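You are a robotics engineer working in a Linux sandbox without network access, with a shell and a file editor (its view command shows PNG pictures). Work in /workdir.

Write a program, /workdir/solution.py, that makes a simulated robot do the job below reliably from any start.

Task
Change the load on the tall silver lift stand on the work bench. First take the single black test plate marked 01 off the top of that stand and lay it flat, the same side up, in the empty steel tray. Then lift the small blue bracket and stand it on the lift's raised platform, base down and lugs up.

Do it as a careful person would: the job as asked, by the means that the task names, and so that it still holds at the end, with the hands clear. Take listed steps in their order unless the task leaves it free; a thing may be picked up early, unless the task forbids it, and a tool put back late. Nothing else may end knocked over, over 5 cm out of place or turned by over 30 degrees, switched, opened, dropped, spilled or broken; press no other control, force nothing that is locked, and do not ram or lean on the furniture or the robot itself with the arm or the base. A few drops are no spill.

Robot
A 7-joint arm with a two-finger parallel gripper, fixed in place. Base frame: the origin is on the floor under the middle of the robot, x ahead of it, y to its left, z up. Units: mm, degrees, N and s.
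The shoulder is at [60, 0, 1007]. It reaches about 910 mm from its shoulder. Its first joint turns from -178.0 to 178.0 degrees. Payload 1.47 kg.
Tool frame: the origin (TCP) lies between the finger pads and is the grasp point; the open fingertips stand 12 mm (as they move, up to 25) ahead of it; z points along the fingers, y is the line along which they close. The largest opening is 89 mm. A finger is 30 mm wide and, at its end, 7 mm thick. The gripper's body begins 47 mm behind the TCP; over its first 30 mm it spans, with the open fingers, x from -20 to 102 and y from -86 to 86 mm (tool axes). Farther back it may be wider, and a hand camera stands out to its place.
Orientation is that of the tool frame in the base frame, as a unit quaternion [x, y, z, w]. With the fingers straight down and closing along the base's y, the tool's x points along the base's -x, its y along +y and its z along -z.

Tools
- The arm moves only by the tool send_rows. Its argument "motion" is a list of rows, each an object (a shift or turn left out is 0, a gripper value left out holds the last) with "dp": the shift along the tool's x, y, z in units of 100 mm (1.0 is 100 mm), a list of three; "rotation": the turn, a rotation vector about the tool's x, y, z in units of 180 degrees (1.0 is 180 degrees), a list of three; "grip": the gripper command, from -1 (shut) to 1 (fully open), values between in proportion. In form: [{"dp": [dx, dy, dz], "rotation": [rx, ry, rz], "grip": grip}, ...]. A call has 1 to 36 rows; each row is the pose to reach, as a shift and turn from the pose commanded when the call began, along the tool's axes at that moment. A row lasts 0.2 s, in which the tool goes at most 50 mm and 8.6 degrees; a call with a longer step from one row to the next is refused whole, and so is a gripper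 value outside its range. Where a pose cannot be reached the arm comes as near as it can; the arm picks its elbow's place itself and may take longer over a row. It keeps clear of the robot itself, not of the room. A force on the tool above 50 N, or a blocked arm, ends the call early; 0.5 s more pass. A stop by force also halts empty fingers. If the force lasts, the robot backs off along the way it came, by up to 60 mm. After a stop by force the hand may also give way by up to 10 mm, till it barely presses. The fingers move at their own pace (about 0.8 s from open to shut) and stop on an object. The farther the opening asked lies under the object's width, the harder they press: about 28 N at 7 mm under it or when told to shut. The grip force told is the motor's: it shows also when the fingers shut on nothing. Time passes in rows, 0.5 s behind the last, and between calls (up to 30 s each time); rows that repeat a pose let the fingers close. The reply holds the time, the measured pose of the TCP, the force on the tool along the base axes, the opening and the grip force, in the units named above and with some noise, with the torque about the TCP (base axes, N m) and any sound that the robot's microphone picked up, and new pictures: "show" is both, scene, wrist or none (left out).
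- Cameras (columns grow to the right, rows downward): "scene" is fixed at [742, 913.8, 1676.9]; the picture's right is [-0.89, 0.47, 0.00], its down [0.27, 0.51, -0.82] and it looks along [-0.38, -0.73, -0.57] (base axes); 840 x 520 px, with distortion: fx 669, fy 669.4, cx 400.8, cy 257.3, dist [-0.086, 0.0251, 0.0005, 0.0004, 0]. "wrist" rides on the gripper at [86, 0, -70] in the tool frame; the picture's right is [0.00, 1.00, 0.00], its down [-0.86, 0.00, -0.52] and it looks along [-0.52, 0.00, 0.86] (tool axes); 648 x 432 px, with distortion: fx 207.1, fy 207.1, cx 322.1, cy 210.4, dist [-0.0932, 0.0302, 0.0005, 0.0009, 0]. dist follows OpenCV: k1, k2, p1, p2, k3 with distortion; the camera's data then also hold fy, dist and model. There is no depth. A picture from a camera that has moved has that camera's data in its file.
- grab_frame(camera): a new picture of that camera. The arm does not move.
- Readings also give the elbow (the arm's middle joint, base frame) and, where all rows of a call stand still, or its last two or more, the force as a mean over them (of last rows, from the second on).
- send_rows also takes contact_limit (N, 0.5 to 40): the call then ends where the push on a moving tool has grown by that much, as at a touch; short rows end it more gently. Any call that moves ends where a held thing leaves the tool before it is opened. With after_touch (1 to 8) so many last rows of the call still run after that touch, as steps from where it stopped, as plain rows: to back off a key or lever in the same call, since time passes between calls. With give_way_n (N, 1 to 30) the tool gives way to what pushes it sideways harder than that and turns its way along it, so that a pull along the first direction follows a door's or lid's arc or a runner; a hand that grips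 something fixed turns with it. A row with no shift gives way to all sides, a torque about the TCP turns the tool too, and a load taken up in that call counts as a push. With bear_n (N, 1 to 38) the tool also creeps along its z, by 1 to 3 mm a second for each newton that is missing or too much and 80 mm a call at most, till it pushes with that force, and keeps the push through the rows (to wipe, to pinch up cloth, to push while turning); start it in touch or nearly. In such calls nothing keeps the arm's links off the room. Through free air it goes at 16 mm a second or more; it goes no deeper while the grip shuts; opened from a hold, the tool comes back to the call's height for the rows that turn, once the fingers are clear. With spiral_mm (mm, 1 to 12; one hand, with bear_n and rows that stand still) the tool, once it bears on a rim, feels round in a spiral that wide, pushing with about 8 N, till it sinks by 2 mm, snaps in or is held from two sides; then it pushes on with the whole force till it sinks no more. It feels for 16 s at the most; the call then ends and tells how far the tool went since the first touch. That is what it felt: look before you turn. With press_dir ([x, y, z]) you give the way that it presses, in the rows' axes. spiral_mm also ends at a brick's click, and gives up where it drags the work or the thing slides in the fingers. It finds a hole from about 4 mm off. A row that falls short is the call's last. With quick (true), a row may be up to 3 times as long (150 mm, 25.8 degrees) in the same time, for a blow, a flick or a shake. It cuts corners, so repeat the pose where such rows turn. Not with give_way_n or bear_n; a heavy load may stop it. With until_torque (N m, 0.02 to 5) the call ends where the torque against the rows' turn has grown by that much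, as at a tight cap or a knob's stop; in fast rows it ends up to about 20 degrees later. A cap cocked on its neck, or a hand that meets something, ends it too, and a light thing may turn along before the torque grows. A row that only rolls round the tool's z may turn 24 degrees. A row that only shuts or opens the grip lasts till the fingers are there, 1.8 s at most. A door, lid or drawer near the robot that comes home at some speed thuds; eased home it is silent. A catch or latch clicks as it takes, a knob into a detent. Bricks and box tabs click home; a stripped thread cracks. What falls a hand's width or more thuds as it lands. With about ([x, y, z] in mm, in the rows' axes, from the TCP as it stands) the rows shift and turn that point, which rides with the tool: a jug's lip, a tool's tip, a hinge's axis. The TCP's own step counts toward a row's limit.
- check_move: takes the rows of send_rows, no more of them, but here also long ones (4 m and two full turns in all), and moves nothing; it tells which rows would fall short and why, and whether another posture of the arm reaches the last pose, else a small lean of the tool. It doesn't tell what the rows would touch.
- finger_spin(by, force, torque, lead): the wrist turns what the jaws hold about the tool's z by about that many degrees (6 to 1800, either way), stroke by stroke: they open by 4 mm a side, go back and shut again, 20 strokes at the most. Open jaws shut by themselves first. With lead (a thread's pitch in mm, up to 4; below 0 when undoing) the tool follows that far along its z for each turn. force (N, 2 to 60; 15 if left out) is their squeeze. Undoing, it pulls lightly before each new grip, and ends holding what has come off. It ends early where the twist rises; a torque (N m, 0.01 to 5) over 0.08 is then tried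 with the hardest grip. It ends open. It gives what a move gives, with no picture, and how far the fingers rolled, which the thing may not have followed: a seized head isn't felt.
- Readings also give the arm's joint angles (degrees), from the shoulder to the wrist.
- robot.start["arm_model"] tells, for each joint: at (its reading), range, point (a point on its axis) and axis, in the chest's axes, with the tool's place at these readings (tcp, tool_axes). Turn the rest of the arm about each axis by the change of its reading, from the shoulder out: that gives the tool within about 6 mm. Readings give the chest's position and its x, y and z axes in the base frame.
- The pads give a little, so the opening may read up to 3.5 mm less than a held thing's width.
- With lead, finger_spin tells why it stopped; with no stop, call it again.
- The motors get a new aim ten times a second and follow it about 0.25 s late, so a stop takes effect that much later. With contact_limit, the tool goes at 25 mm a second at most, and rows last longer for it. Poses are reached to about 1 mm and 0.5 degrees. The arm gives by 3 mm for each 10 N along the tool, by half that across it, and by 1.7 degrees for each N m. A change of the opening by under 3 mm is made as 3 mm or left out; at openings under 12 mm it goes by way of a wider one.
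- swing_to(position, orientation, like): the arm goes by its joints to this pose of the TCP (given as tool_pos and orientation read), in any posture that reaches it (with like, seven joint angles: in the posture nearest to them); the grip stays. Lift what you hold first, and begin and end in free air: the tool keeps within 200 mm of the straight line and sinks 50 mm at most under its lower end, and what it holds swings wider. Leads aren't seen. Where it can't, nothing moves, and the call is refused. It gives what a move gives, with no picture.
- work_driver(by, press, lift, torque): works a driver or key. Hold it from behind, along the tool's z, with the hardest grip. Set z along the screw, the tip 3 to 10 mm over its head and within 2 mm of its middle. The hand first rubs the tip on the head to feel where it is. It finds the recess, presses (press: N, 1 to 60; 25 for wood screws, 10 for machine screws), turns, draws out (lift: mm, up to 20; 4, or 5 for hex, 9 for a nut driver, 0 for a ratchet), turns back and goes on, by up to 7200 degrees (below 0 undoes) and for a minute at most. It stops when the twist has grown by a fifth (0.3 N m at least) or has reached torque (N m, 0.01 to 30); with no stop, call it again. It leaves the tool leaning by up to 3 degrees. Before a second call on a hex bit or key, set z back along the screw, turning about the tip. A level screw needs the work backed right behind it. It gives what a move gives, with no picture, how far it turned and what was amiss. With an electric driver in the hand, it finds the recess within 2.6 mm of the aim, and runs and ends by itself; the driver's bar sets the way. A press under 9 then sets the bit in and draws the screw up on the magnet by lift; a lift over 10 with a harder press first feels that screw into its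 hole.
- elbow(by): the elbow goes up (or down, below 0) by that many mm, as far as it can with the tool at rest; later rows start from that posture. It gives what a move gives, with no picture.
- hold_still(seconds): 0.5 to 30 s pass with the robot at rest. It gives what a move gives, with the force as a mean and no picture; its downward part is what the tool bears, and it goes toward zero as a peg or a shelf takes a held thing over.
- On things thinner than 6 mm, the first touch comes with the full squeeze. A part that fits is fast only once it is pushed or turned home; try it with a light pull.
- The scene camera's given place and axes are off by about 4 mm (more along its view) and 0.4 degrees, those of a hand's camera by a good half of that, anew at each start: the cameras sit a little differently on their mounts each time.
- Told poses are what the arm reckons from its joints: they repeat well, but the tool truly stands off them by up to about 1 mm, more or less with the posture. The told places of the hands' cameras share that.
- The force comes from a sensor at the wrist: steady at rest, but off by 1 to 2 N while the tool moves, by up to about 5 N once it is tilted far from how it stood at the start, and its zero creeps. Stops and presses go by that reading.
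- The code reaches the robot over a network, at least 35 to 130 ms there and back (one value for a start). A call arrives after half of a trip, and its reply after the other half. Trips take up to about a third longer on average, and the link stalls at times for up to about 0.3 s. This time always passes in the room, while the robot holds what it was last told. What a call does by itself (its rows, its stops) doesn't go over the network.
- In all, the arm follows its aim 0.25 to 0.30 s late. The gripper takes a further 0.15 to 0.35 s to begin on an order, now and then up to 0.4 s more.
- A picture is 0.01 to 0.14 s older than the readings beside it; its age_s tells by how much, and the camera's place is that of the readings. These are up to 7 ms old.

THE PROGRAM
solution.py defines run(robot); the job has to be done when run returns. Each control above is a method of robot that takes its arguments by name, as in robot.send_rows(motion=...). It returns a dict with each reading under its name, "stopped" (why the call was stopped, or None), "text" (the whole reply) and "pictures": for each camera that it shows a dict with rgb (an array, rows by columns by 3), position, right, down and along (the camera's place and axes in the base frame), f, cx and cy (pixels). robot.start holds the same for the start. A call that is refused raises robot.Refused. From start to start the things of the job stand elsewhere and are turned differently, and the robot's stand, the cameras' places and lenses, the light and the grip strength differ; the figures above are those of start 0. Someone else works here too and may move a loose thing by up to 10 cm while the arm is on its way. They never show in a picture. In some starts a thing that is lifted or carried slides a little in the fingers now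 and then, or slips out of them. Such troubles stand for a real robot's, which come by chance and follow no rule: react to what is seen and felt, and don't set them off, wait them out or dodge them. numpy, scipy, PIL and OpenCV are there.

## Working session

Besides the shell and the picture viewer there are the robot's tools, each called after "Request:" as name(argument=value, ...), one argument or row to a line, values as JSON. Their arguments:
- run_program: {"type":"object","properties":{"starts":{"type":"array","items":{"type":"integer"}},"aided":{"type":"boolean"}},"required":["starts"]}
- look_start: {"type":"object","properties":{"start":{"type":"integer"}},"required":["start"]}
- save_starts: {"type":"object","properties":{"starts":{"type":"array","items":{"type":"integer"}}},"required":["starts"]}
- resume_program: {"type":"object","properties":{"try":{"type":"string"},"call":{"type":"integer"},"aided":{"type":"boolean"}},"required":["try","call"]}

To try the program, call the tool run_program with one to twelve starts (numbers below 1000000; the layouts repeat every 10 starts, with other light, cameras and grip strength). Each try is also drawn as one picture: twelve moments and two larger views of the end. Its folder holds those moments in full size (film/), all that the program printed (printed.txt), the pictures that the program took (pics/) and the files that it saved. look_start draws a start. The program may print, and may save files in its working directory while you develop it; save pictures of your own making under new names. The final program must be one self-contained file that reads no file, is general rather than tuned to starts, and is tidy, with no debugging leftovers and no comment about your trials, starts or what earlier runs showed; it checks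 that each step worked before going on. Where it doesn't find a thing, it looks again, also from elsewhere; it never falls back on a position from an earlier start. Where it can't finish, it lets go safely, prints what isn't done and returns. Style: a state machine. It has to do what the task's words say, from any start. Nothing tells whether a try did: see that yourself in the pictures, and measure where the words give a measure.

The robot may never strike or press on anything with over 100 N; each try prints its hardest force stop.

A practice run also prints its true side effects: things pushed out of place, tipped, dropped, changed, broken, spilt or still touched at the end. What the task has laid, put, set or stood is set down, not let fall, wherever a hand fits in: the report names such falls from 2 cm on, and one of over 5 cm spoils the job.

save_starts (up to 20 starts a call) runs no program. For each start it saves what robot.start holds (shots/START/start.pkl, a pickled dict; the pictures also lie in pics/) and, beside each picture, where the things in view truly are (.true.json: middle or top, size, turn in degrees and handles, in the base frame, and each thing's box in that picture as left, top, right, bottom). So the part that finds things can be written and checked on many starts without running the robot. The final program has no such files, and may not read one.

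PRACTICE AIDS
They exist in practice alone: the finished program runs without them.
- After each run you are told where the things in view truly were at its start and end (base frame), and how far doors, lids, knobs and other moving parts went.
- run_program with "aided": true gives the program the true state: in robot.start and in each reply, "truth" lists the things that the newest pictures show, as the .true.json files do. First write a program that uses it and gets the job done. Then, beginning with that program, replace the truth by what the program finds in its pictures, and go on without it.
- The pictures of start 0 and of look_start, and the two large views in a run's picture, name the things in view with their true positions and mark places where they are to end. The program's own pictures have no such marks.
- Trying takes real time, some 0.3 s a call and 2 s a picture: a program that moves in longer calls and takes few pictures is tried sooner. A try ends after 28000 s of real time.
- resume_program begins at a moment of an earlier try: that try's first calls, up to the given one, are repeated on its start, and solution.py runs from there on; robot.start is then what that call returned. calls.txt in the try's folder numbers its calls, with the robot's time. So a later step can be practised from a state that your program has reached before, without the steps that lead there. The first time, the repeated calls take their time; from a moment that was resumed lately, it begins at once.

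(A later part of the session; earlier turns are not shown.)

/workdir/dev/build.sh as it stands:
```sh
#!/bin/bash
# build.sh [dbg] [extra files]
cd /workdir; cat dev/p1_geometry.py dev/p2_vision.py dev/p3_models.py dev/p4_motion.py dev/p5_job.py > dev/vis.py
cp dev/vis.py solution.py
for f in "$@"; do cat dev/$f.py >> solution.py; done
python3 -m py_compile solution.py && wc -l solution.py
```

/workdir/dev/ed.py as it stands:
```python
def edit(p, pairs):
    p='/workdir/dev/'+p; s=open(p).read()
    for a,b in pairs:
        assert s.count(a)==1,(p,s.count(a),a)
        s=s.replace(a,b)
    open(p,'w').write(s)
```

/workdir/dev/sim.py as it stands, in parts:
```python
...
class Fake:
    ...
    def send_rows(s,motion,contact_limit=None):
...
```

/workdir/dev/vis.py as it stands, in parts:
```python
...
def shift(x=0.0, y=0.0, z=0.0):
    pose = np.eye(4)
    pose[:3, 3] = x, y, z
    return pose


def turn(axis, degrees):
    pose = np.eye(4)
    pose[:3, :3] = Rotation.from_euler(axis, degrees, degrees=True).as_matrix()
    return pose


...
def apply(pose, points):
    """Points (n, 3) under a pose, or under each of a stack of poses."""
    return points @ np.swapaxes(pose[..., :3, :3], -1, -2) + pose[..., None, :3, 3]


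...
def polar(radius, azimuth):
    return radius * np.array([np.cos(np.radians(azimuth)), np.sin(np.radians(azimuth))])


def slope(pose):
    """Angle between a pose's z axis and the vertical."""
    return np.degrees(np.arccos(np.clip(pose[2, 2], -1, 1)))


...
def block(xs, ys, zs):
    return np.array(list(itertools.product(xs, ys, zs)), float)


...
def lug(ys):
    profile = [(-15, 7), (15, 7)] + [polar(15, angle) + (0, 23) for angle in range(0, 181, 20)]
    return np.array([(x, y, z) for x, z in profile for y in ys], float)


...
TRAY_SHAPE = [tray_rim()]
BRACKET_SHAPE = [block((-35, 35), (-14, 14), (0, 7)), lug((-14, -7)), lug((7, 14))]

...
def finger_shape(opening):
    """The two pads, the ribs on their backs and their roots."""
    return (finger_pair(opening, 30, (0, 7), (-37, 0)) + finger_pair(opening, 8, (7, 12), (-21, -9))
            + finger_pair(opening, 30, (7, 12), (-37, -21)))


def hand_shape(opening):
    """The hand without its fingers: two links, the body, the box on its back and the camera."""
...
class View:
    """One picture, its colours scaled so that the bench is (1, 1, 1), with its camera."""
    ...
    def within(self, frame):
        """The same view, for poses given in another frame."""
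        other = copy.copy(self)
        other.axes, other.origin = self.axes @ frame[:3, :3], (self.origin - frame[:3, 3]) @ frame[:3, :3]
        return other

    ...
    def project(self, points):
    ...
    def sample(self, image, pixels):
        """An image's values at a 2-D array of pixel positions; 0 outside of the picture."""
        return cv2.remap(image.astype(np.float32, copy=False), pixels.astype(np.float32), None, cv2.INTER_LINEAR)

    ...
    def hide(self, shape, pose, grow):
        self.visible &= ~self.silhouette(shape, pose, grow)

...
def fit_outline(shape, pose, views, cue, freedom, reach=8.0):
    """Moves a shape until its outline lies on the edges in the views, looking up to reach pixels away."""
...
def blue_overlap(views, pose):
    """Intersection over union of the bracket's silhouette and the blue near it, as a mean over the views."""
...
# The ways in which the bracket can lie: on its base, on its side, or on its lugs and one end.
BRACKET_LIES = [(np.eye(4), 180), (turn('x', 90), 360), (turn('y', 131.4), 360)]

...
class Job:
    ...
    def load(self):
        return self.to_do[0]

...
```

View /workdir/pics/flank.png

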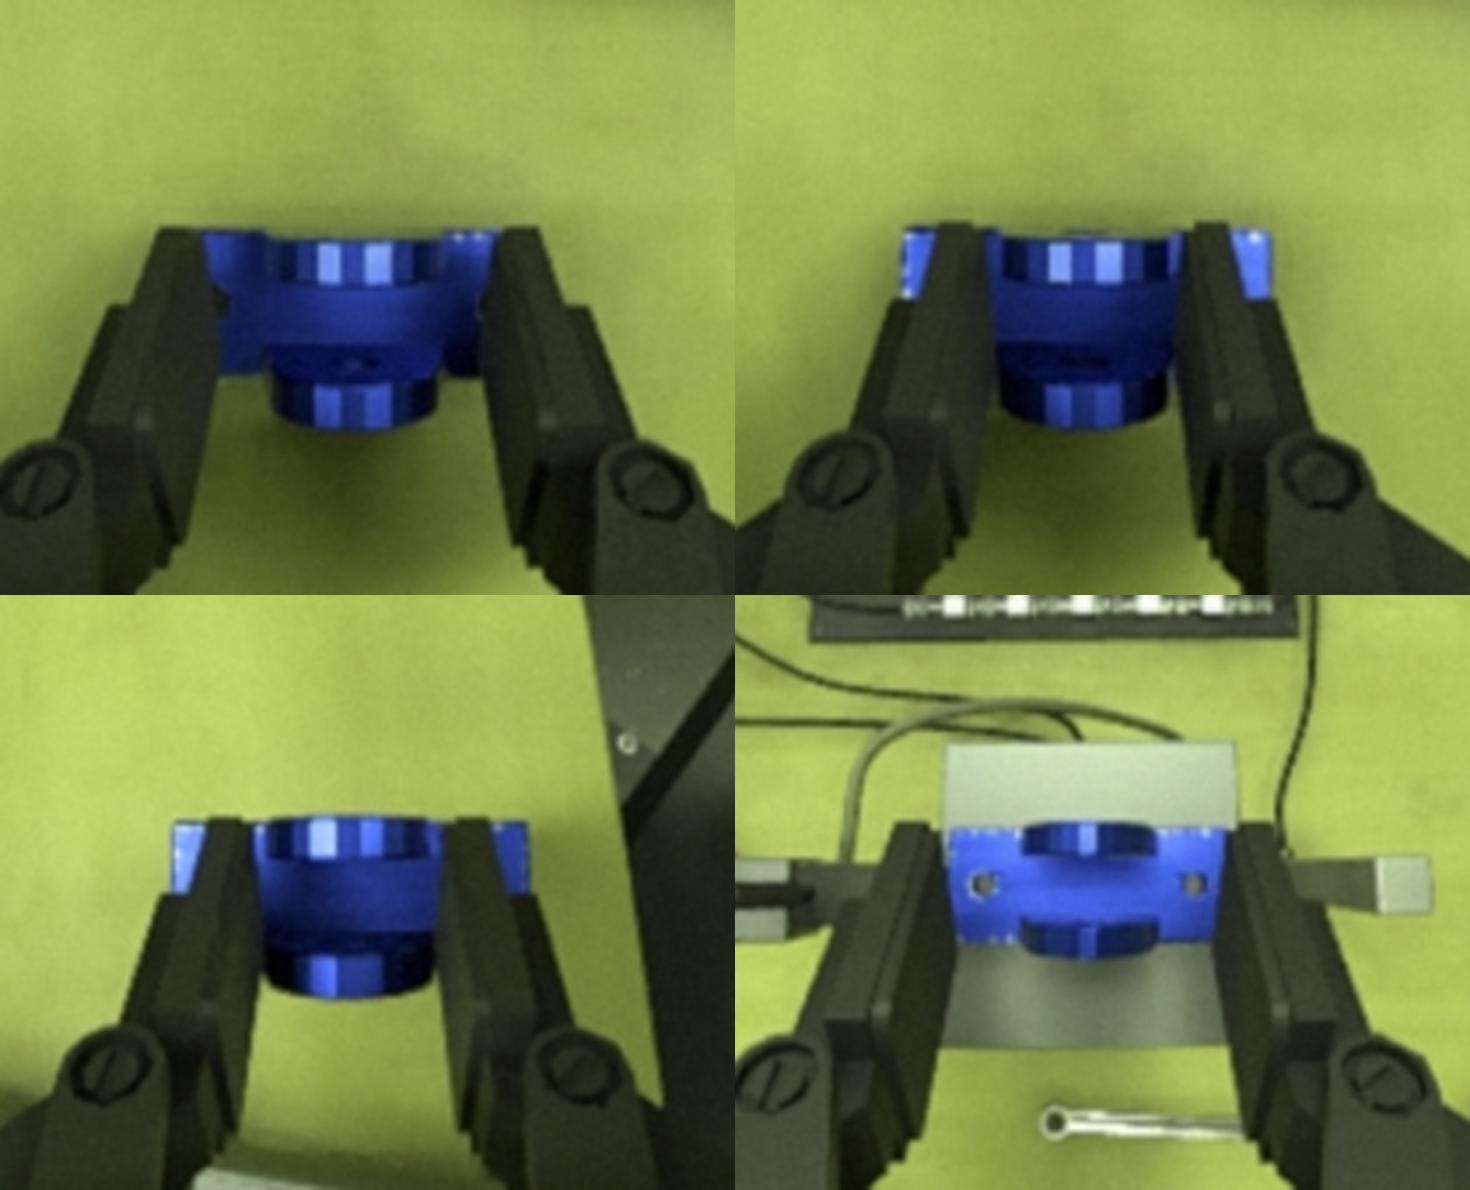

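```bash
cd /workdir && python3 - <<'EOF' 2>&1 | tail -20
import cv2, numpy as np, glob, json, sys, pickle
sys.path.insert(0,'dev'); import vis
outs=[]
for f in sorted(glob.glob('runs/021_start44/v_*.pkl'))+sorted(glob.glob('runs/020_*/v_*.pkl')):
    d=pickle.load(open(f,'rb'))
    t=d['truth'].get('small blue bracket')
    if not t or d['held'] or d['bracket'] is None or abs((t.get('tilt') or 0)-90)>1 or abs(vis.slope(d['bracket'])-90)>1: continue
    if d['state'][-1]!='refit_load': continue
    off=np.median(d['offsets'],axis=0) if d['offsets'] else (0,0,0)
    v=vis.View(d['pic'],off)
    fit=vis.fit_outline(vis.BRACKET_SHAPE,d['bracket'],[v],'warmth',vis.SLIDING,8)
    if fit.support<0.75: continue
    P=fit.pose; side=np.sign(P[2,1])
    xs=np.arange(-45,45,0.125); zs=np.arange(45,-8,-0.125)
    X,Z=np.meshgrid(xs,zs); G=np.dstack([X,np.full_like(X,14*side),Z])
    im=v.sample(np.asarray(d['pic']['rgb'],np.float32),v.project(vis.apply(P,G.reshape(-1,3))).reshape(*X.shape,2))
    im=np.ascontiguousarray(np.clip(im*1.3,0,255).astype(np.uint8)[...,::-1])
    for x in (-20,-15,15,20): cv2.line(im,(int((x+45)*8),0),(int((x+45)*8),500),(0,0,255),1)
    for z in (0,7,23,38): cv2.line(im,(0,int((45-z)*8)),(800,int((45-z)*8)),(0,0,255),1)
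    outs.append(im); print(f, round(fit.support,2), np.linalg.norm(v.origin-P[:3,3]).round())
    if len(outs)==4: break
while len(outs)<4: outs.append(np.zeros_like(outs[0]))
cv2.imwrite('pics/profile.png',np.vstack([np.hstack(outs[:2]),np.hstack(outs[2:])]))
EOF
```

```text
runs/021_start44/v_050.pkl 0.88 185.0
runs/021_start44/v_055.pkl 0.86 176.0
runs/020_start37/v_028.pkl 0.95 167.0
runs/020_start45/v_026.pkl 0.83 187.0
```

View /workdir/pics/profile.png

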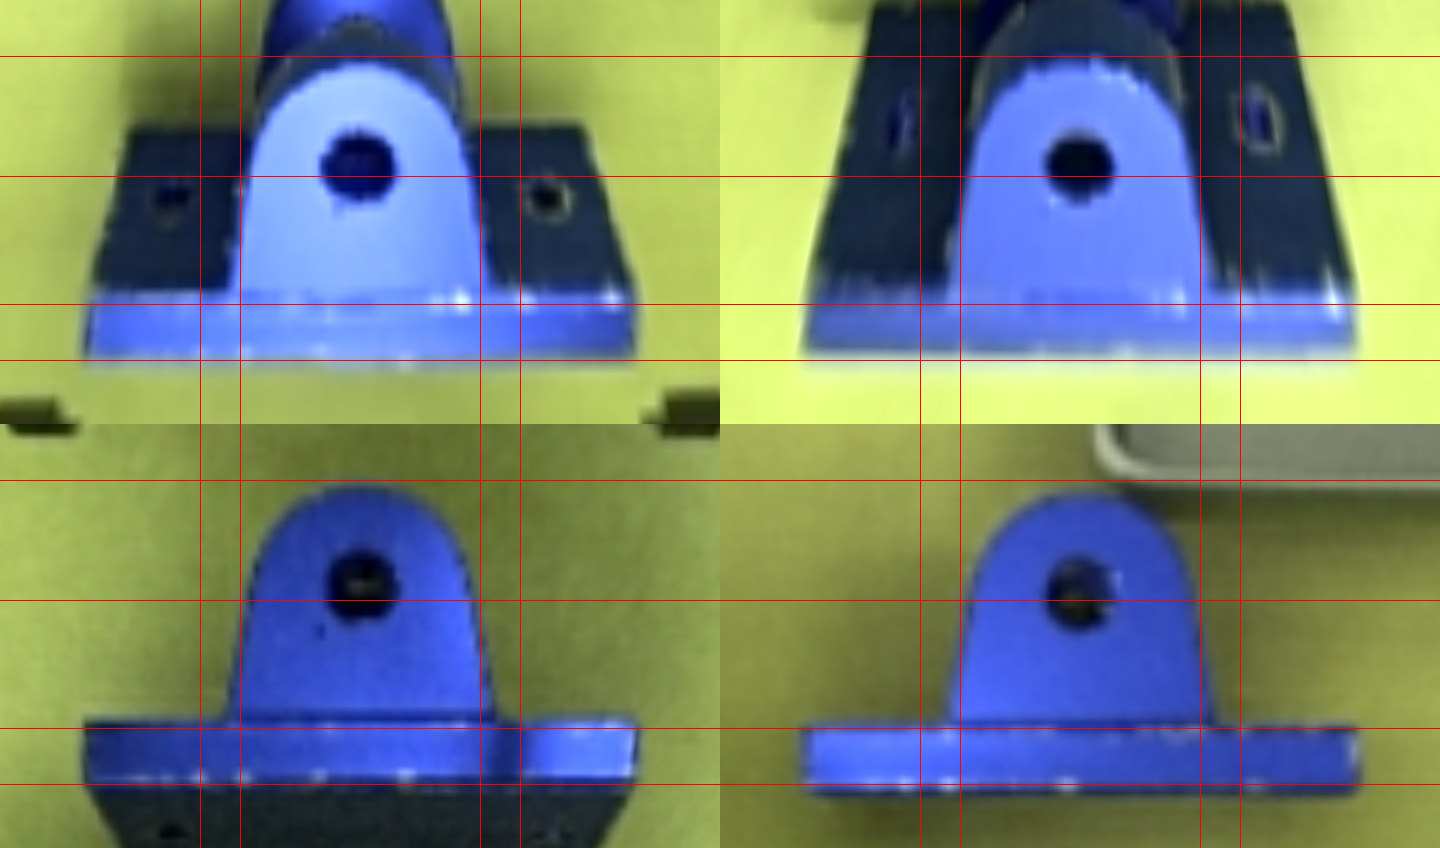

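```bash
cd /workdir && grep -ho "tilt 1[0-9][0-9] " runs/0[12]*/printed.txt | sort | uniq -c | sort -rn | head; cat > solution.py <<'EOF'
def show(tag, r):
    print(tag, {k: r[k] for k in ('tool_pos', 'orientation', 'wrist_force', 'torque', 'opening', 'stopped') if k in r})
    for t in r.get('truth') or []:
        if 'test plate' in t['name']: print('   ', {k: t.get(k) for k in ('centre', 'yaw', 'tilt', 'foot_top_z')})
def run(robot):
    show('start', robot.start)
    print(robot.start['text'][:900])
    show('still', robot.send_rows(motion=[{}] * 3, show='both'))
EOF
```

```text
     56 tilt 135 
     25 tilt 180 
      7 tilt 176 
      6 tilt 172 
      2 tilt 179 
      2 tilt 175 
      2 tilt 101 
      1 tilt 131 
      1 tilt 129 
      1 tilt 124 
```

Request:
resume_program(
  try="022_start109",
  call=14,
  aided=true,
)

```text
start 109: the program ran to its end; ended at 27 s after 1 calls; force stops 0; side effects: none; picture: runs/026_start109/film.png
truly, at the start (base frame, mm): black test plate middle [561.0, 408.0, 1216.0], turned -43.0 degrees; parts tray top [312.0, 359.0, 903.0], turned -125.0 degrees; small blue bracket middle [354.0, 35.0, 919.0], turned -57.0 degrees; lift platen top top [561.0, 408.0, 1213.0], turned -45.0 degrees; lift platen middle [561.0, 408.0, 1181.0], slid to 100.0 (shut 0.0, open 100.0)
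truly, at the end (base frame, mm): black test plate middle [561.0, 408.0, 1216.0], turned -43.0 degrees; parts tray top [312.0, 359.0, 903.0], turned -125.0 degrees; small blue bracket middle [354.0, 35.0, 919.0], turned -57.0 degrees; lift platen top top [561.0, 408.0, 1213.0], turned -45.0 degrees; lift platen middle [561.0, 408.0, 1181.0], slid to 100.0 (shut 0.0, open 100.0); air start button middle [611.0, 331.0, 938.0], slid to -0.0 (shut 0.0, open 3.0); air vent button middle [639.0, 303.0, 938.0], slid to -0.0 (shut 0.0, open 3.0); spanner middle [518.0, 220.0, 904.0], turned -48.0 degrees; spacer block middle [407.0, 562.0, 912.0], turned -57.0 degrees; steel parts tray middle [312.0, 359.0, 911.0], turned -125.0 degrees; spacer block middle [375.0, 622.0, 912.0], turned -37.0 degrees; lift lever middle [448.0, 803.0, 1084.0], turned to 25.0 degrees (shut -25.0, open 25.0)
truly, parts that move: lift platen slides from 0 (shut) to 100 (open) mm: 100 at the start, 100 to 100 on the way, 100 at the end; air start button slides from 0 (shut) to 3 (open) mm: -0 at the start, -0 to -0 on the way, -0 at the end; air vent button slides from 0 (shut) to 3 (open) mm: -0 at the start, -0 to -0 on the way, -0 at the end; lift lever turns from -25 (shut) to 25 (open) degrees: 25 at the start, 25 to 25 on the way, 25 at the end
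start {'tool_pos': [557.9, 406.0, 1252.6], 'orientation': [0.885, 0.387, 0.238, -0.105], 'wrist_force': [0.0, -0.1, 0.2], 'torque': [0.0, 0.03, 0.0], 'opening': 86.0, 'stopped': "stopped in row 2: the force on the tool changed by as much as was asked; the commanded pose now lies on the row's line, as far along as the tool got"}
    {'centre': [561.0, 408.0, 1216.0], 'yaw': -43.0, 'tilt': 0, 'foot_top_z': [1213.0, 1218.0]}
time_s: 26.0
tool_pos: [557.9, 406.0, 1252.6]
orientation: [0.885, 0.387, 0.238, -0.105]
wrist_force: [0.0, -0.1, 0.2]
torque: [0.0, 0.03, 0.0]
opening: 86.0
gripper_force: 0.0
joint angles: [24.8, 18.9, 18.5, 57.5, -2.6, 74.6, -6.5]
elbow: [182.0, 74.9, 1268.0]
joints allow a turn about the tool's z of: [180.0, -170.0]
chest position: [-0.0, 0.1, 1007.0]
chest axes: [[1.0, 0.0, 0.0], [0.0, 1.0, 0.0], [0.0, 0.0, 1.0]]
stopped in row 2: the force on the tool changed by as much as was asked; the commanded pose now lies on the row's line, as far along as the tool got
still {'tool_pos': [558.0, 406.0, 1252.4], 'orientation': [0.885, 0.387, 0.237, -0.104], 'wrist_force': [-0.1, 0.0, 0.2], 'torque': [-0.01, 0.01, -0.01], 'opening': 86.0, 'stopped': None}
    {'centre': [561.0, 408.0, 1216.0], 'yaw': -43.0, 'tilt': 0, 'foot_top_z': [1213.0, 1218.0]}
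```

Request:
resume_program(
  try="022_start109",
  call=16,
  aided=true,
)

```text
start 109: the program ran to its end; ended at 29 s after 1 calls; force stops 0; side effects: none; picture: runs/027_start109/film.png
truly, at the start (base frame, mm): black test plate middle [561.0, 408.0, 1216.0], turned -43.0 degrees; parts tray top [312.0, 359.0, 903.0], turned -125.0 degrees; small blue bracket middle [354.0, 35.0, 919.0], turned -57.0 degrees; lift platen top top [561.0, 408.0, 1213.0], turned -45.0 degrees; lift platen middle [561.0, 408.0, 1181.0], slid to 100.0 (shut 0.0, open 100.0)
truly, at the end (base frame, mm): black test plate middle [561.0, 408.0, 1216.0], turned -43.0 degrees; parts tray top [312.0, 359.0, 903.0], turned -125.0 degrees; small blue bracket middle [354.0, 35.0, 919.0], turned -57.0 degrees; lift platen top top [561.0, 408.0, 1213.0], turned -45.0 degrees; lift platen middle [561.0, 408.0, 1181.0], slid to 100.0 (shut 0.0, open 100.0); air start button middle [611.0, 331.0, 938.0], slid to -0.0 (shut 0.0, open 3.0); air vent button middle [639.0, 303.0, 938.0], slid to -0.0 (shut 0.0, open 3.0); spanner middle [518.0, 220.0, 904.0], turned -48.0 degrees; spacer block middle [407.0, 562.0, 912.0], turned -57.0 degrees; steel parts tray middle [312.0, 359.0, 911.0], turned -125.0 degrees; spacer block middle [375.0, 622.0, 912.0], turned -37.0 degrees; lift lever middle [448.0, 803.0, 1084.0], turned to 25.0 degrees (shut -25.0, open 25.0)
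truly, parts that move: lift platen slides from 0 (shut) to 100 (open) mm: 100 at the start, 100 to 100 on the way, 100 at the end; air start button slides from 0 (shut) to 3 (open) mm: -0 at the start, -0 to -0 on the way, -0 at the end; air vent button slides from 0 (shut) to 3 (open) mm: -0 at the start, -0 to -0 on the way, -0 at the end; lift lever turns from -25 (shut) to 25 (open) degrees: 25 at the start, 25 to 25 on the way, 25 at the end
start {'tool_pos': [558.0, 406.1, 1251.9], 'orientation': [0.885, 0.388, 0.237, -0.1], 'wrist_force': [-0.2, -0.2, 0.1], 'torque': [0.03, -0.01, 0.01], 'opening': 86.0, 'stopped': "stopped in row 4: the force on the tool changed by as much as was asked; the commanded pose now lies on the row's line, as far along as the tool got"}
    {'centre': [561.0, 408.0, 1216.0], 'yaw': -43.0, 'tilt': 0, 'foot_top_z': [1213.0, 1218.0]}
time_s: 28.2
tool_pos: [558.0, 406.1, 1251.9]
orientation: [0.885, 0.388, 0.237, -0.1]
wrist_force: [-0.2, -0.2, 0.1]
torque: [0.03, -0.01, 0.01]
opening: 86.0
gripper_force: 0.0
joint angles: [25.1, 19.1, 18.4, 57.1, -3.1, 74.9, -6.4]
elbow: [182.0, 75.9, 1268.0]
joints allow a turn about the tool's z of: [180.0, -170.0]
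chest position: [-0.0, 0.1, 1007.0]
chest axes: [[1.0, 0.0, 0.0], [0.0, 1.0, 0.0], [0.0, 0.0, 1.0]]
stopped in row 4: the force on the tool changed by as much as was asked; the commanded pose now lies on the row's line, as far along as the tool got
still {'tool_pos': [558.0, 406.0, 1252.1], 'orientation': [0.885, 0.388, 0.237, -0.1], 'wrist_force': [-0.2, -0.3, 0.1], 'torque': [0.04, -0.01, 0.01], 'opening': 86.0, 'stopped': None}
    {'centre': [561.0, 408.0, 1216.0], 'yaw': -43.0, 'tilt': 0, 'foot_top_z': [1213.0, 1218.0]}
```

```bash
cd /workdir && cp dev/final_v1.py solution.py && cp dev/vis.py dev/vis_old.py && cd dev && python3 - <<'EOF'
from ed import edit
edit('p1_geometry.py', [
("    profile = [(-15, 7), (15, 7)] + [polar(15, angle) + (0, 23) for angle in range(0, 181, 20)]",
 "    profile = [(-17, 8), (17, 8)] + [polar(13.5, angle) + (0, 24.5) for angle in range(10, 171, 20)]"),
("block((-35, 35), (-14, 14), (0, 7)), lug", "block((-35, 35), (-14, 14), (0, 8)), lug"),
])
edit('p2_vision.py', [("turn('y', 131.4)", "turn('y', 134.5)")])
EOF
grep -n "def bracket_grips" -A26 p3_models.py; cd .. && dev/build.sh && cat > dev/t_shape.py <<'EOF'
import glob, pickle, sys, numpy as np
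sys.path.insert(0, '/workdir/dev')
import vis, vis_old
res = {'old': [], 'new': []}; hold = {'old': [], 'new': []}
for f in sorted(glob.glob('/workdir/runs/02[01]_*/v_*.pkl') + glob.glob('/workdir/runs/018_*/v_*.pkl')):
    d = pickle.load(open(f, 'rb')); t = d['truth'].get('small blue bracket')
    if not t or d['bracket'] is None: continue
    held = d['held'] == 'the blue bracket'
    if not held and (d['held'] or d['state'][-1] not in ('refit_load', 'check')): continue
    P = d['held_pose'] if held else d['bracket']
    if np.linalg.norm(vis.apply(P, np.array([[0, 0, 19.]]))[0] - t['centre']) > 8: continue
    off = np.median(d['offsets'], axis=0) if d['offsets'] else (0, 0, 0)
    for name, m in (('old', vis_old), ('new', vis)):
        v = m.View(d['pic'], off); v.hide(m.finger_shape(d['opening']) + m.hand_shape(d['opening'])[:3], d['tool'], 3)
        if held:
            fit = m.fit_outline(m.BRACKET_SHAPE, np.linalg.inv(d['tool']) @ P, [v.within(d['tool'])], 'warmth', m.BETWEEN_PADS, 14); pose = d['tool'] @ fit.pose
        else:
            fit = m.fit_outline(m.BRACKET_SHAPE, P, [v], 'warmth', m.SLIDING, 12); pose = fit.pose
        err = np.linalg.norm(m.apply(pose, np.array([[0, 0, 19.]]))[0] - t['centre'])
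        (hold if held else res)[name].append((fit.support, err, m.blue_overlap([v], pose)))
for tag, r in (('free', res), ('held', hold)):
    for k, a in r.items():
        a = np.array(a); print(tag, k, len(a), 'support mean/p5', a[:, 0].mean().round(3), np.percentile(a[:, 0], 5).round(3), 'err mean/p95', a[:, 1].mean().round(2), np.percentile(a[:, 1], 95).round(2), 'overlap', a[:, 2].mean().round(3))
EOF
python3 -W ignore dev/t_shape.py
```

```text
262:def bracket_grips():
263-    """Grips that close on the faces of the lugs or, less gladly, on other parts of the bracket."""
264-    def faces(x, y, z):
265-        return (z < 23) & (abs(x) < 15) | (np.hypot(x, z - 23) < 15)
266-
267-    def flanks(x, y, z):
268-        return (z < 23) & (abs(abs(y) - 10.5) < 3.5) & (not np.any((z < 9) & (abs(y) < 16)))
269-
270-    def ends(x, y, z):
271-        return (abs(z - 3.5) < 3.5) & (abs(y) < 14)
272-
273-    def crowns(x, y, z):
274-        return (abs(x) < 4) & (abs(abs(y) - 10.5) < 3.5)
275-
276-    kinds = [(faces, shift(z=23), 28, 0), (flanks, shift(z=26) @ turn('z', 90), 30, 1),
277-             (ends, shift(z=3.5) @ turn('z', 90), 70, 3), (crowns, shift(z=19) @ turn('x', 90), 38, 3)]
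278-    grips = []
279-    for (touching, aim, width, cost), tilt, depth in itertools.product(
280-            kinds, (*range(-170, 181, 10), 35, 45, 55), (14, 10, 5, 0)):
281-        tool = aim @ leaning(0, tilt) @ shift(z=depth - fingertip_z(width))
282-        share = touching(*pad_points(tool, width).T).mean()
283-        if share > 0.02:
284-            cost += 0.5 / np.sqrt(share) + abs(tilt) / 60 + (14 - depth) / 15
285-            grips += [Grip(turn('z', yaw) @ tool, width, width + 16, cost) for yaw in (0, 180)]
286-    return grips
287-
288-
1599 solution.py
free old 154 support mean/p5 0.936 0.816 err mean/p95 1.24 2.37 overlap 0.896
free new 154 support mean/p5 0.966 0.833 err mean/p95 1.23 2.66 overlap 0.896
held old 172 support mean/p5 0.963 0.839 err mean/p95 1.92 3.83 overlap 0.935
held new 172 support mean/p5 0.964 0.842 err mean/p95 1.59 3.18 overlap 0.935
```

```bash
cd /workdir/dev && python3 - <<'EOF'
from ed import edit
edit('p3_models.py', [
("        return (z < 23) & (abs(x) < 15) | (np.hypot(x, z - 23) < 15)",
 "        return (z < 24.5) & (abs(x) < 15) | (np.hypot(x, z - 24.5) < 13.5)"),
("(not np.any((z < 9) & (abs(y) < 16)))", "(not np.any((z < 10) & (abs(y) < 16)))"),
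("return (abs(z - 3.5) < 3.5) & (abs(y) < 14)", "return (abs(z - 4) < 4) & (abs(y) < 14)"),
("turn('z', 90), 30, 1),", "turn('z', 90), 32, 1.5),"),
("(ends, shift(z=3.5) @", "(ends, shift(z=4) @"),
])
EOF
cd .. && dev/build.sh && cat dev/simrun.sh && timeout 570 dev/simrun.sh 0 100 2>&1 | tail -30
```

```text
1599 solution.py
#!/bin/bash
cd /workdir; m=$(( ($1+$2)/2 ))
python3 dev/sim.py $1 $m > /tmp/s1.txt 2>&1 & python3 dev/sim.py $m $2 > /tmp/s2.txt 2>&1; wait
cat /tmp/s1.txt /tmp/s2.txt | grep -c '^fine'; cat /tmp/s1.txt /tmp/s2.txt | grep -v '^fine' | tr -d "'" | sed 's/\.0//g' | cut -c1-220
91
BAD 3 8 bracket tray [-318, 235] 174 134 466 True 3 120 10.3 0 0 (1, hand, PICK, [213, 446, 940]) []
BAD 11 1 bracket lift [-69, 56] -128 134 572 True 3 128 12.2 3 0 (0.9, hand, LOWER, [492, 84, 925]) []
BAD 14 1 plate lift [-17, 130] -176 180 624 True 2 89 7.5 5 0 (0.5, hand, LOWER, [214, 302, 919]) [CARRY: there is no clear way there]
BAD 17 7 bracket lift [-58, -49] -150 134 587 False 1 10 2.4 2 0 (39.6, hand, INSPECT, [508, 314, 998]) [GAVE UP, PICK: there is no way to grip the blue bracket]
BAD 20 9 plate lift [10, 113] 72 180 650 False 1 12 3.8 3 0 (30.5, hand, INSPECT, [427, 424, 970]) [GAVE UP, PICK: there is no way to grip the test plate]
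BAD 55 9 bracket any [-396, -116] -50 134 318 True 3 119 10.7 0 0 (0.9, hand, LOWER, [485, 84, 929]) []
BAD 56 4 plate lift [55, 81] 149 180 747 False 1 23 4 11 0 (18.1, arm, INSPECT, [510, 404, 1003]) [GAVE UP, PICK: there is no way to grip the test plate]
BAD 68 5 plate any [-412, 12] 17 180 281 True 3 117 10.2 0 0 (-6.3, hand, CHECK, [330, 381, 920]) []
BAD 79 0 bracket lift [37, -166] 164 134 806 False 1 10 3.2 2 0 (30.1, hand, INSPECT, [702, 363, 1027]) [GAVE UP, PICK: there is no way to grip the blue bracket]
```

```bash
cd /workdir && cat dev/x_drop.py; dev/build.sh dbg x_drop
```

```text
# forced drops, to practise the recovery
_glide = Rig.glide; DROP = {}
def _drop_glide(rig, target, step=40.0):
    if 'rng' not in DROP:
        DROP['rng'] = rng = np.random.default_rng(int(rig.robot.start['pictures']['wrist']['rgb'].astype(int).sum()))
        DROP['the test plate'] = int(rng.random() < 0.4); DROP['the blue bracket'] = int(rng.random() < 0.5)
    length, angle = distance(rig.pose, target)
    if rig.held and length > 80 and DROP[rig.held.name] >= 0:
        DROP[rig.held.name] -= 1
        if DROP[rig.held.name] < 0:
            count = min(36, int(np.pi / 2 * max(length / step, angle / 8)) + 1)
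            shares = (1 - np.cos(np.pi * np.arange(1, count + 1) / count)) / 2
            rows = rig.rows(between(rig.pose, target, shares)); k = int(DROP['rng'].integers(0, max(1, count - 2)))
            rows = rows[:k + 3]; rows[k]['grip'] = 2 * min(88.9, rig.grip.width + 9) / FULL_OPENING - 1
            rig.reading = rig.robot.send_rows(motion=rows)
            rig.reading = rig.robot.send_rows(motion=[{'grip': -1}] * 2)
            print('FORCED DROP', rig.held.name, 'row', k, 'of', count, 'at', rig.pose[:3, 3])
            raise Dropped(f'{rig.held.name} left the fingers')
    return _glide(rig, target, step)
Rig.glide = _drop_glide
1692 solution.py
```

Request:
run_program(
  starts=[70,71,72,73,74,75,76,77,78,79,81,86],
  aided=true,
)

```text
start 70: the program ran to its end; ended at 305 s after 191 calls; force stops 0; side effects: none; picture: runs/028_start70/film.png
truly, at the start (base frame, mm): black test plate middle [597.0, 514.0, 1216.0], turned -43.0 degrees; parts tray top [333.0, 363.0, 903.0], turned -64.0 degrees; small blue bracket middle [533.0, 88.0, 919.0], turned 169.0 degrees; lift platen top top [597.0, 514.0, 1213.0], turned -45.0 degrees
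truly, at the end (base frame, mm): black test plate middle [332.0, 363.0, 906.0], turned -64.0 degrees; parts tray top [333.0, 363.0, 903.0], turned -64.0 degrees; small blue bracket middle [598.0, 514.0, 1232.0], turned 45.0 degrees; lift platen top top [597.0, 514.0, 1213.0], turned -45.0 degrees; lift platen middle [597.0, 514.0, 1180.0], slid to 99.4 (shut 0.0, open 100.0)
truly, parts that move: lift platen slides from 0 (shut) to 100 (open) mm: 100 at the start, 99.4 to 100 on the way, 99.4 at the end; air start button slides from 0 (shut) to 3 (open) mm: -0 at the start, -0 to -0 on the way, -0 at the end; air vent button slides from 0 (shut) to 3 (open) mm: -0 at the start, -0 to -0 on the way, -0 at the end; lift lever turns from -25 (shut) to 25 (open) degrees: 25 at the start, 25 to 25 on the way, 25 at the end

start 71: the program ran to its end; ended at 217 s after 144 calls; force stops 0; side effects: none; picture: runs/028_start71/film.png
truly, at the start (base frame, mm): black test plate middle [561.0, 408.0, 1216.0], turned -43.0 degrees; parts tray top [214.0, 302.0, 903.0], turned 30.0 degrees; small blue bracket middle [332.0, 133.0, 919.0], turned 26.0 degrees; lift platen top top [561.0, 408.0, 1213.0], turned -45.0 degrees; steel parts tray middle [214.0, 302.0, 911.0], turned 30.0 degrees
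truly, at the end (base frame, mm): black test plate middle [215.0, 301.0, 906.0], turned 30.0 degrees; parts tray top [214.0, 302.0, 903.0], turned 30.0 degrees; small blue bracket middle [563.0, 409.0, 1232.0], turned 44.0 degrees; lift platen top top [561.0, 408.0, 1213.0], turned -45.0 degrees; lift platen middle [561.0, 408.0, 1181.0], slid to 99.7 (shut 0.0, open 100.0)
truly, parts that move: lift platen slides from 0 (shut) to 100 (open) mm: 100 at the start, 99.7 to 100 on the way, 99.7 at the end; air start button slides from 0 (shut) to 3 (open) mm: -0 at the start, -0 to -0 on the way, -0 at the end; air vent button slides from 0 (shut) to 3 (open) mm: -0 at the start, -0 to -0 on the way, -0 at the end; lift lever turns from -25 (shut) to 25 (open) degrees: 25 at the start, 25 to 25 on the way, 25 at the end

start 72: the program ran to its end; ended at 187 s after 114 calls; force stops 0; side effects: none; picture: runs/028_start72/film.png
truly, at the start (base frame, mm): black test plate middle [526.0, 443.0, 1216.0], turned -43.0 degrees; parts tray top [327.0, 314.0, 903.0], turned 141.0 degrees; small blue bracket middle [407.0, 91.0, 919.0], turned 141.0 degrees; lift platen top top [526.0, 443.0, 1213.0], turned -45.0 degrees
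truly, at the end (base frame, mm): black test plate middle [327.0, 313.0, 906.0], turned -40.0 degrees; parts tray top [326.0, 314.0, 903.0], turned 141.0 degrees; small blue bracket middle [527.0, 445.0, 1232.0], turned -135.0 degrees; lift platen top top [526.0, 443.0, 1213.0], turned -45.0 degrees; lift platen middle [526.0, 443.0, 1181.0], slid to 99.9 (shut 0.0, open 100.0)
truly, parts that move: lift platen slides from 0 (shut) to 100 (open) mm: 100 at the start, 99.5 to 100 on the way, 99.9 at the end; air start button slides from 0 (shut) to 3 (open) mm: -0 at the start, -0 to -0 on the way, -0 at the end; air vent button slides from 0 (shut) to 3 (open) mm: -0 at the start, -0 to -0 on the way, -0 at the end; lift lever turns from -25 (shut) to 25 (open) degrees: 25 at the start, 25 to 25 on the way, 25 at the end

start 73: the program ran to its end; ended at 193 s after 127 calls; force stops 0; side effects: none; picture: runs/028_start73/film.png
truly, at the start (base frame, mm): black test plate middle [491.0, 478.0, 1216.0], turned -43.0 degrees; parts tray top [254.0, 459.0, 903.0], turned 58.0 degrees; small blue bracket middle [394.0, 180.0, 919.0], turned 42.0 degrees; lift platen top top [491.0, 478.0, 1213.0], turned -45.0 degrees
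truly, at the end (base frame, mm): black test plate middle [254.0, 459.0, 906.0], turned -32.0 degrees; parts tray top [254.0, 459.0, 903.0], turned 58.0 degrees; small blue bracket middle [491.0, 479.0, 1232.0], turned 45.0 degrees; lift platen top top [491.0, 478.0, 1213.0], turned -45.0 degrees; lift platen middle [491.0, 478.0, 1180.0], slid to 99.3 (shut 0.0, open 100.0)
truly, parts that move: lift platen slides from 0 (shut) to 100 (open) mm: 100 at the start, 99.3 to 100 on the way, 99.3 at the end; air start button slides from 0 (shut) to 3 (open) mm: -0 at the start, -0 to -0 on the way, -0 at the end; air vent button slides from 0 (shut) to 3 (open) mm: -0 at the start, -0 to -0 on the way, -0 at the end; lift lever turns from -25 (shut) to 25 (open) degrees: 25 at the start, 25 to 25 on the way, 25 at the end; pusher slides from 0 (shut) to 112 (open) mm: 0 at the start, 0 to 0 on the way, 0 at the end

start 74: the program ran to its end; ended at 306 s after 203 calls; force stops 0; side effects: plate was dropped, not set down; plate doesn't lie flat; picture: runs/028_start74/film.png
truly, at the start (base frame, mm): black test plate middle [561.0, 478.0, 1216.0], turned -43.0 degrees; parts tray top [406.0, 450.0, 903.0], turned 123.0 degrees; small blue bracket middle [573.0, -15.0, 919.0], turned 7.0 degrees; lift platen top top [561.0, 478.0, 1213.0], turned -45.0 degrees
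truly, at the end (base frame, mm): black test plate middle [404.0, 394.0, 917.0], turned -56.0 degrees; parts tray top [406.0, 450.0, 903.0], turned 123.0 degrees; small blue bracket middle [573.0, -15.0, 919.0], turned 7.0 degrees; lift platen top top [561.0, 478.0, 1213.0], turned -45.0 degrees; steel parts tray middle [406.0, 450.0, 911.0], turned 123.0 degrees; lift platen middle [561.0, 478.0, 1181.0], slid to 99.8 (shut 0.0, open 100.0); spanner middle [535.0, 275.0, 904.0], turned -48.0 degrees; spacer block middle [423.0, 616.0, 912.0], turned -57.0 degrees; air start button middle [611.0, 402.0, 938.0], slid to -0.0 (shut 0.0, open 3.0); hose offcut middle [212.0, 588.0, 905.0], turned -45.0 degrees; air vent button middle [639.0, 374.0, 938.0], slid to -0.0 (shut 0.0, open 3.0); spacer block middle [391.0, 676.0, 912.0], turned -37.0 degrees; hex key middle [641.0, 154.0, 902.0], turned -42.0 degrees
truly, parts that move: lift platen slides from 0 (shut) to 100 (open) mm: 100 at the start, 99.8 to 100 on the way, 99.8 at the end; air start button slides from 0 (shut) to 3 (open) mm: -0 at the start, -0 to -0 on the way, -0 at the end; air vent button slides from 0 (shut) to 3 (open) mm: -0 at the start, -0 to -0 on the way, -0 at the end; lift lever turns from -25 (shut) to 25 (open) degrees: 25 at the start, 25 to 25 on the way, 25 at the end

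start 75: the program ran to its end; ended at 227 s after 134 calls; force stops 0; side effects: plate was dropped, not set down; picture: runs/028_start75/film.png
truly, at the start (base frame, mm): black test plate middle [561.0, 478.0, 1216.0], turned -43.0 degrees; parts tray top [330.0, 381.0, 903.0], turned -133.0 degrees; small blue bracket middle [532.0, 77.0, 919.0], turned -17.0 degrees; lift platen top top [561.0, 478.0, 1213.0], turned -45.0 degrees
truly, at the end (base frame, mm): black test plate middle [343.0, 380.0, 906.0], turned 40.0 degrees; parts tray top [331.0, 382.0, 903.0], turned -133.0 degrees; small blue bracket middle [562.0, 479.0, 1232.0], turned 45.0 degrees; lift platen top top [561.0, 478.0, 1213.0], turned -45.0 degrees; lift platen middle [561.0, 478.0, 1181.0], slid to 99.7 (shut 0.0, open 100.0)
truly, parts that move: lift platen slides from 0 (shut) to 100 (open) mm: 100 at the start, 99.7 to 100 on the way, 99.7 at the end; air start button slides from 0 (shut) to 3 (open) mm: -0 at the start, -0 to -0 on the way, -0 at the end; air vent button slides from 0 (shut) to 3 (open) mm: -0 at the start, -0 to -0 on the way, -0 at the end; lift lever turns from -25 (shut) to 25 (open) degrees: 25 at the start, 25 to 25 on the way, 25 at the end

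start 76: the program ran to its end; ended at 392 s after 258 calls; force stops 0; side effects: plate was dropped, not set down; picture: runs/028_start76/film.png
truly, at the start (base frame, mm): black test plate middle [526.0, 443.0, 1216.0], turned -43.0 degrees; parts tray top [175.0, 377.0, 903.0], turned 137.0 degrees; small blue bracket middle [245.0, 234.0, 919.0], turned -140.0 degrees; lift platen top top [526.0, 443.0, 1213.0], turned -45.0 degrees; lift platen middle [526.0, 443.0, 1181.0], slid to 100.0 (shut 0.0, open 100.0)
truly, at the end (base frame, mm): black test plate middle [193.0, 374.0, 906.0], turned 43.0 degrees; parts tray top [174.0, 378.0, 903.0], turned 137.0 degrees; small blue bracket middle [525.0, 441.0, 1232.0], turned -135.0 degrees; lift platen top top [526.0, 443.0, 1213.0], turned -45.0 degrees; lift platen middle [526.0, 443.0, 1181.0], slid to 99.5 (shut 0.0, open 100.0)
truly, parts that move: lift platen slides from 0 (shut) to 100 (open) mm: 100 at the start, 99.5 to 100 on the way, 99.5 at the end; air start button slides from 0 (shut) to 3 (open) mm: -0 at the start, -0 to -0 on the way, -0 at the end; air vent button slides from 0 (shut) to 3 (open) mm: -0 at the start, -0 to -0 on the way, -0 at the end; lift lever turns from -25 (shut) to 25 (open) degrees: 25 at the start, 25 to 25 on the way, 25 at the end; pusher slides from 0 (shut) to 112 (open) mm: 0 at the start, 0 to 0 on the way, 0 at the end

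start 77: the program ran to its end; ended at 286 s after 182 calls; force stops 0; side effects: plate was dropped, not set down; blue part was dropped, not set down; picture: runs/028_start77/film.png
truly, at the start (base frame, mm): black test plate middle [491.0, 478.0, 1216.0], turned -43.0 degrees; parts tray top [290.0, 266.0, 903.0], turned 53.0 degrees; small blue bracket middle [472.0, -52.0, 919.0], turned -61.0 degrees; lift platen top top [491.0, 478.0, 1213.0], turned -45.0 degrees; lift platen middle [491.0, 478.0, 1181.0], slid to 100.0 (shut 0.0, open 100.0); steel parts tray middle [290.0, 266.0, 911.0], turned 53.0 degrees
truly, at the end (base frame, mm): black test plate middle [289.0, 266.0, 906.0], turned 143.0 degrees; parts tray top [290.0, 266.0, 903.0], turned 53.0 degrees; small blue bracket middle [490.0, 478.0, 1232.0], turned 45.0 degrees; lift platen top top [491.0, 478.0, 1213.0], turned -45.0 degrees; lift platen middle [491.0, 478.0, 1181.0], slid to 99.7 (shut 0.0, open 100.0)
truly, parts that move: lift platen slides from 0 (shut) to 100 (open) mm: 100 at the start, 99.7 to 100 on the way, 99.7 at the end; air start button slides from 0 (shut) to 3 (open) mm: -0 at the start, -0 to -0 on the way, -0 at the end; air vent button slides from 0 (shut) to 3 (open) mm: -0 at the start, -0 to -0 on the way, -0 at the end; lift lever turns from -25 (shut) to 25 (open) degrees: 25 at the start, 25 to 25 on the way, 25 at the end

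start 78: the program ran to its end; ended at 241 s after 162 calls; force stops 0; side effects: plate was dropped, not set down; plate doesn't lie flat; picture: runs/028_start78/film.png
truly, at the start (base frame, mm): black test plate middle [597.0, 514.0, 1216.0], turned -43.0 degrees; parts tray top [204.0, 421.0, 903.0], turned 170.0 degrees; small blue bracket middle [321.0, 270.0, 919.0], turned -34.0 degrees; lift platen top top [597.0, 514.0, 1213.0], turned -45.0 degrees
truly, at the end (base frame, mm): black test plate middle [271.0, 424.0, 917.0], turned -16.0 degrees; parts tray top [204.0, 421.0, 903.0], turned 170.0 degrees; small blue bracket middle [321.0, 270.0, 919.0], turned -34.0 degrees; lift platen top top [597.0, 514.0, 1213.0], turned -45.0 degrees; steel parts tray middle [204.0, 421.0, 911.0], turned 170.0 degrees; spanner middle [460.0, 361.0, 904.0], turned -48.0 degrees; spacer block middle [348.0, 702.0, 912.0], turned -57.0 degrees; lift platen middle [597.0, 514.0, 1181.0], slid to 99.7 (shut 0.0, open 100.0); hose offcut middle [137.0, 674.0, 905.0], turned -45.0 degrees; spacer block middle [316.0, 762.0, 912.0], turned -37.0 degrees; air start button middle [646.0, 437.0, 938.0], slid to -0.0 (shut 0.0, open 3.0); hex key middle [566.0, 241.0, 902.0], turned -42.0 degrees; air vent button middle [674.0, 409.0, 938.0], slid to -0.0 (shut 0.0, open 3.0)
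truly, parts that move: lift platen slides from 0 (shut) to 100 (open) mm: 100 at the start, 99.7 to 100 on the way, 99.7 at the end; air start button slides from 0 (shut) to 3 (open) mm: -0 at the start, -0 to -0 on the way, -0 at the end; air vent button slides from 0 (shut) to 3 (open) mm: -0 at the start, -0 to -0 on the way, -0 at the end; lift lever turns from -25 (shut) to 25 (open) degrees: 25 at the start, 25 to 25 on the way, 25 at the end; pusher slides from 0 (shut) to 112 (open) mm: 0 at the start, 0 to 0 on the way, 0 at the end

start 79: the program ran to its end; ended at 207 s after 138 calls; force stops 0; side effects: blue part was dropped, not set down; plate was dropped, not set down; picture: runs/028_start79/film.png
truly, at the start (base frame, mm): black test plate middle [561.0, 408.0, 1216.0], turned -43.0 degrees; parts tray top [312.0, 359.0, 903.0], turned -125.0 degrees; small blue bracket middle [354.0, 35.0, 919.0], turned -57.0 degrees; lift platen top top [561.0, 408.0, 1213.0], turned -45.0 degrees
truly, at the end (base frame, mm): black test plate middle [312.0, 359.0, 906.0], turned -35.0 degrees; parts tray top [312.0, 359.0, 903.0], turned -125.0 degrees; small blue bracket middle [560.0, 408.0, 1232.0], turned -44.0 degrees; lift platen top top [561.0, 408.0, 1213.0], turned -45.0 degrees; lift platen middle [561.0, 408.0, 1181.0], slid to 99.9 (shut 0.0, open 100.0)
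truly, parts that move: lift platen slides from 0 (shut) to 100 (open) mm: 100 at the start, 99.9 to 100 on the way, 99.9 at the end; air start button slides from 0 (shut) to 3 (open) mm: -0 at the start, -0 to -0 on the way, -0 at the end; air vent button slides from 0 (shut) to 3 (open) mm: -0 at the start, -0 to -0 on the way, -0 at the end; lift lever turns from -25 (shut) to 25 (open) degrees: 25 at the start, 25 to 25 on the way, 25 at the end; pusher slides from 0 (shut) to 112 (open) mm: 0 at the start, 0 to 0 on the way, 0 at the end

start 81: the program ran to its end; ended at 658 s after 485 calls; force stops 0; side effects: plate on the floor; plate was dropped, not set down; picture: runs/028_start81/film.png
truly, at the start (base frame, mm): black test plate middle [561.0, 408.0, 1216.0], turned -43.0 degrees; parts tray top [214.0, 302.0, 903.0], turned 30.0 degrees; small blue bracket middle [332.0, 133.0, 919.0], turned 26.0 degrees; lift platen top top [561.0, 408.0, 1213.0], turned -45.0 degrees
truly, at the end (base frame, mm): black test plate middle [212.0, -158.0, 2.0], turned 144.0 degrees; parts tray top [214.0, 302.0, 903.0], turned 30.0 degrees; small blue bracket middle [332.0, 133.0, 919.0], turned 26.0 degrees; lift platen top top [561.0, 408.0, 1213.0], turned -45.0 degrees; hex key middle [588.0, 136.0, 902.0], turned -42.0 degrees
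truly, parts that move: lift platen slides from 0 (shut) to 100 (open) mm: 100 at the start, 99.9 to 100 on the way, 99.9 at the end; air start button slides from 0 (shut) to 3 (open) mm: -0 at the start, -0 to -0 on the way, -0 at the end; air vent button slides from 0 (shut) to 3 (open) mm: -0 at the start, -0 to -0 on the way, -0 at the end; lift lever turns from -25 (shut) to 25 (open) degrees: 25 at the start, 25 to 25 on the way, 25 at the end; stacker lever turns from -25 (shut) to 25 (open) degrees: -25 at the start, -25 to -25 on the way, -25 at the end; pusher slides from 0 (shut) to 112 (open) mm: 0 at the start, 0 to 0 on the way, 0 at the end; clamp jaw slides from 0 (shut) to 58 (open) mm: 0 at the start, 0 to 0 on the way, 0 at the end; clamp lever turns from -25 (shut) to 25 (open) degrees: -25 at the start, -25 to -25 on the way, -25 at the end

start 86: the program ran to its end; ended at 184 s after 116 calls; force stops 0; side effects: none; picture: runs/028_start86/film.png
truly, at the start (base frame, mm): black test plate middle [526.0, 443.0, 1216.0], turned -43.0 degrees; parts tray top [175.0, 377.0, 903.0], turned 137.0 degrees; small blue bracket middle [245.0, 234.0, 919.0], turned -140.0 degrees; lift platen top top [526.0, 443.0, 1213.0], turned -45.0 degrees; lift platen middle [526.0, 443.0, 1181.0], slid to 100.0 (shut 0.0, open 100.0)
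truly, at the end (base frame, mm): black test plate middle [186.0, 380.0, 906.0], turned 44.0 degrees; parts tray top [175.0, 377.0, 903.0], turned 137.0 degrees; small blue bracket middle [526.0, 445.0, 1232.0], turned 135.0 degrees; lift platen top top [526.0, 443.0, 1213.0], turned -45.0 degrees; lift platen middle [526.0, 443.0, 1181.0], slid to 99.9 (shut 0.0, open 100.0)
truly, parts that move: lift platen slides from 0 (shut) to 100 (open) mm: 100 at the start, 99.9 to 100 on the way, 99.9 at the end; air start button slides from 0 (shut) to 3 (open) mm: -0 at the start, -0 to -0 on the way, -0 at the end; air vent button slides from 0 (shut) to 3 (open) mm: -0 at the start, -0 to -0 on the way, -0 at the end; lift lever turns from -25 (shut) to 25 (open) degrees: 25 at the start, 25 to 25 on the way, 25 at the end; pusher slides from 0 (shut) to 112 (open) mm: 0 at the start, 0 to 0 on the way, 0 at the end
```

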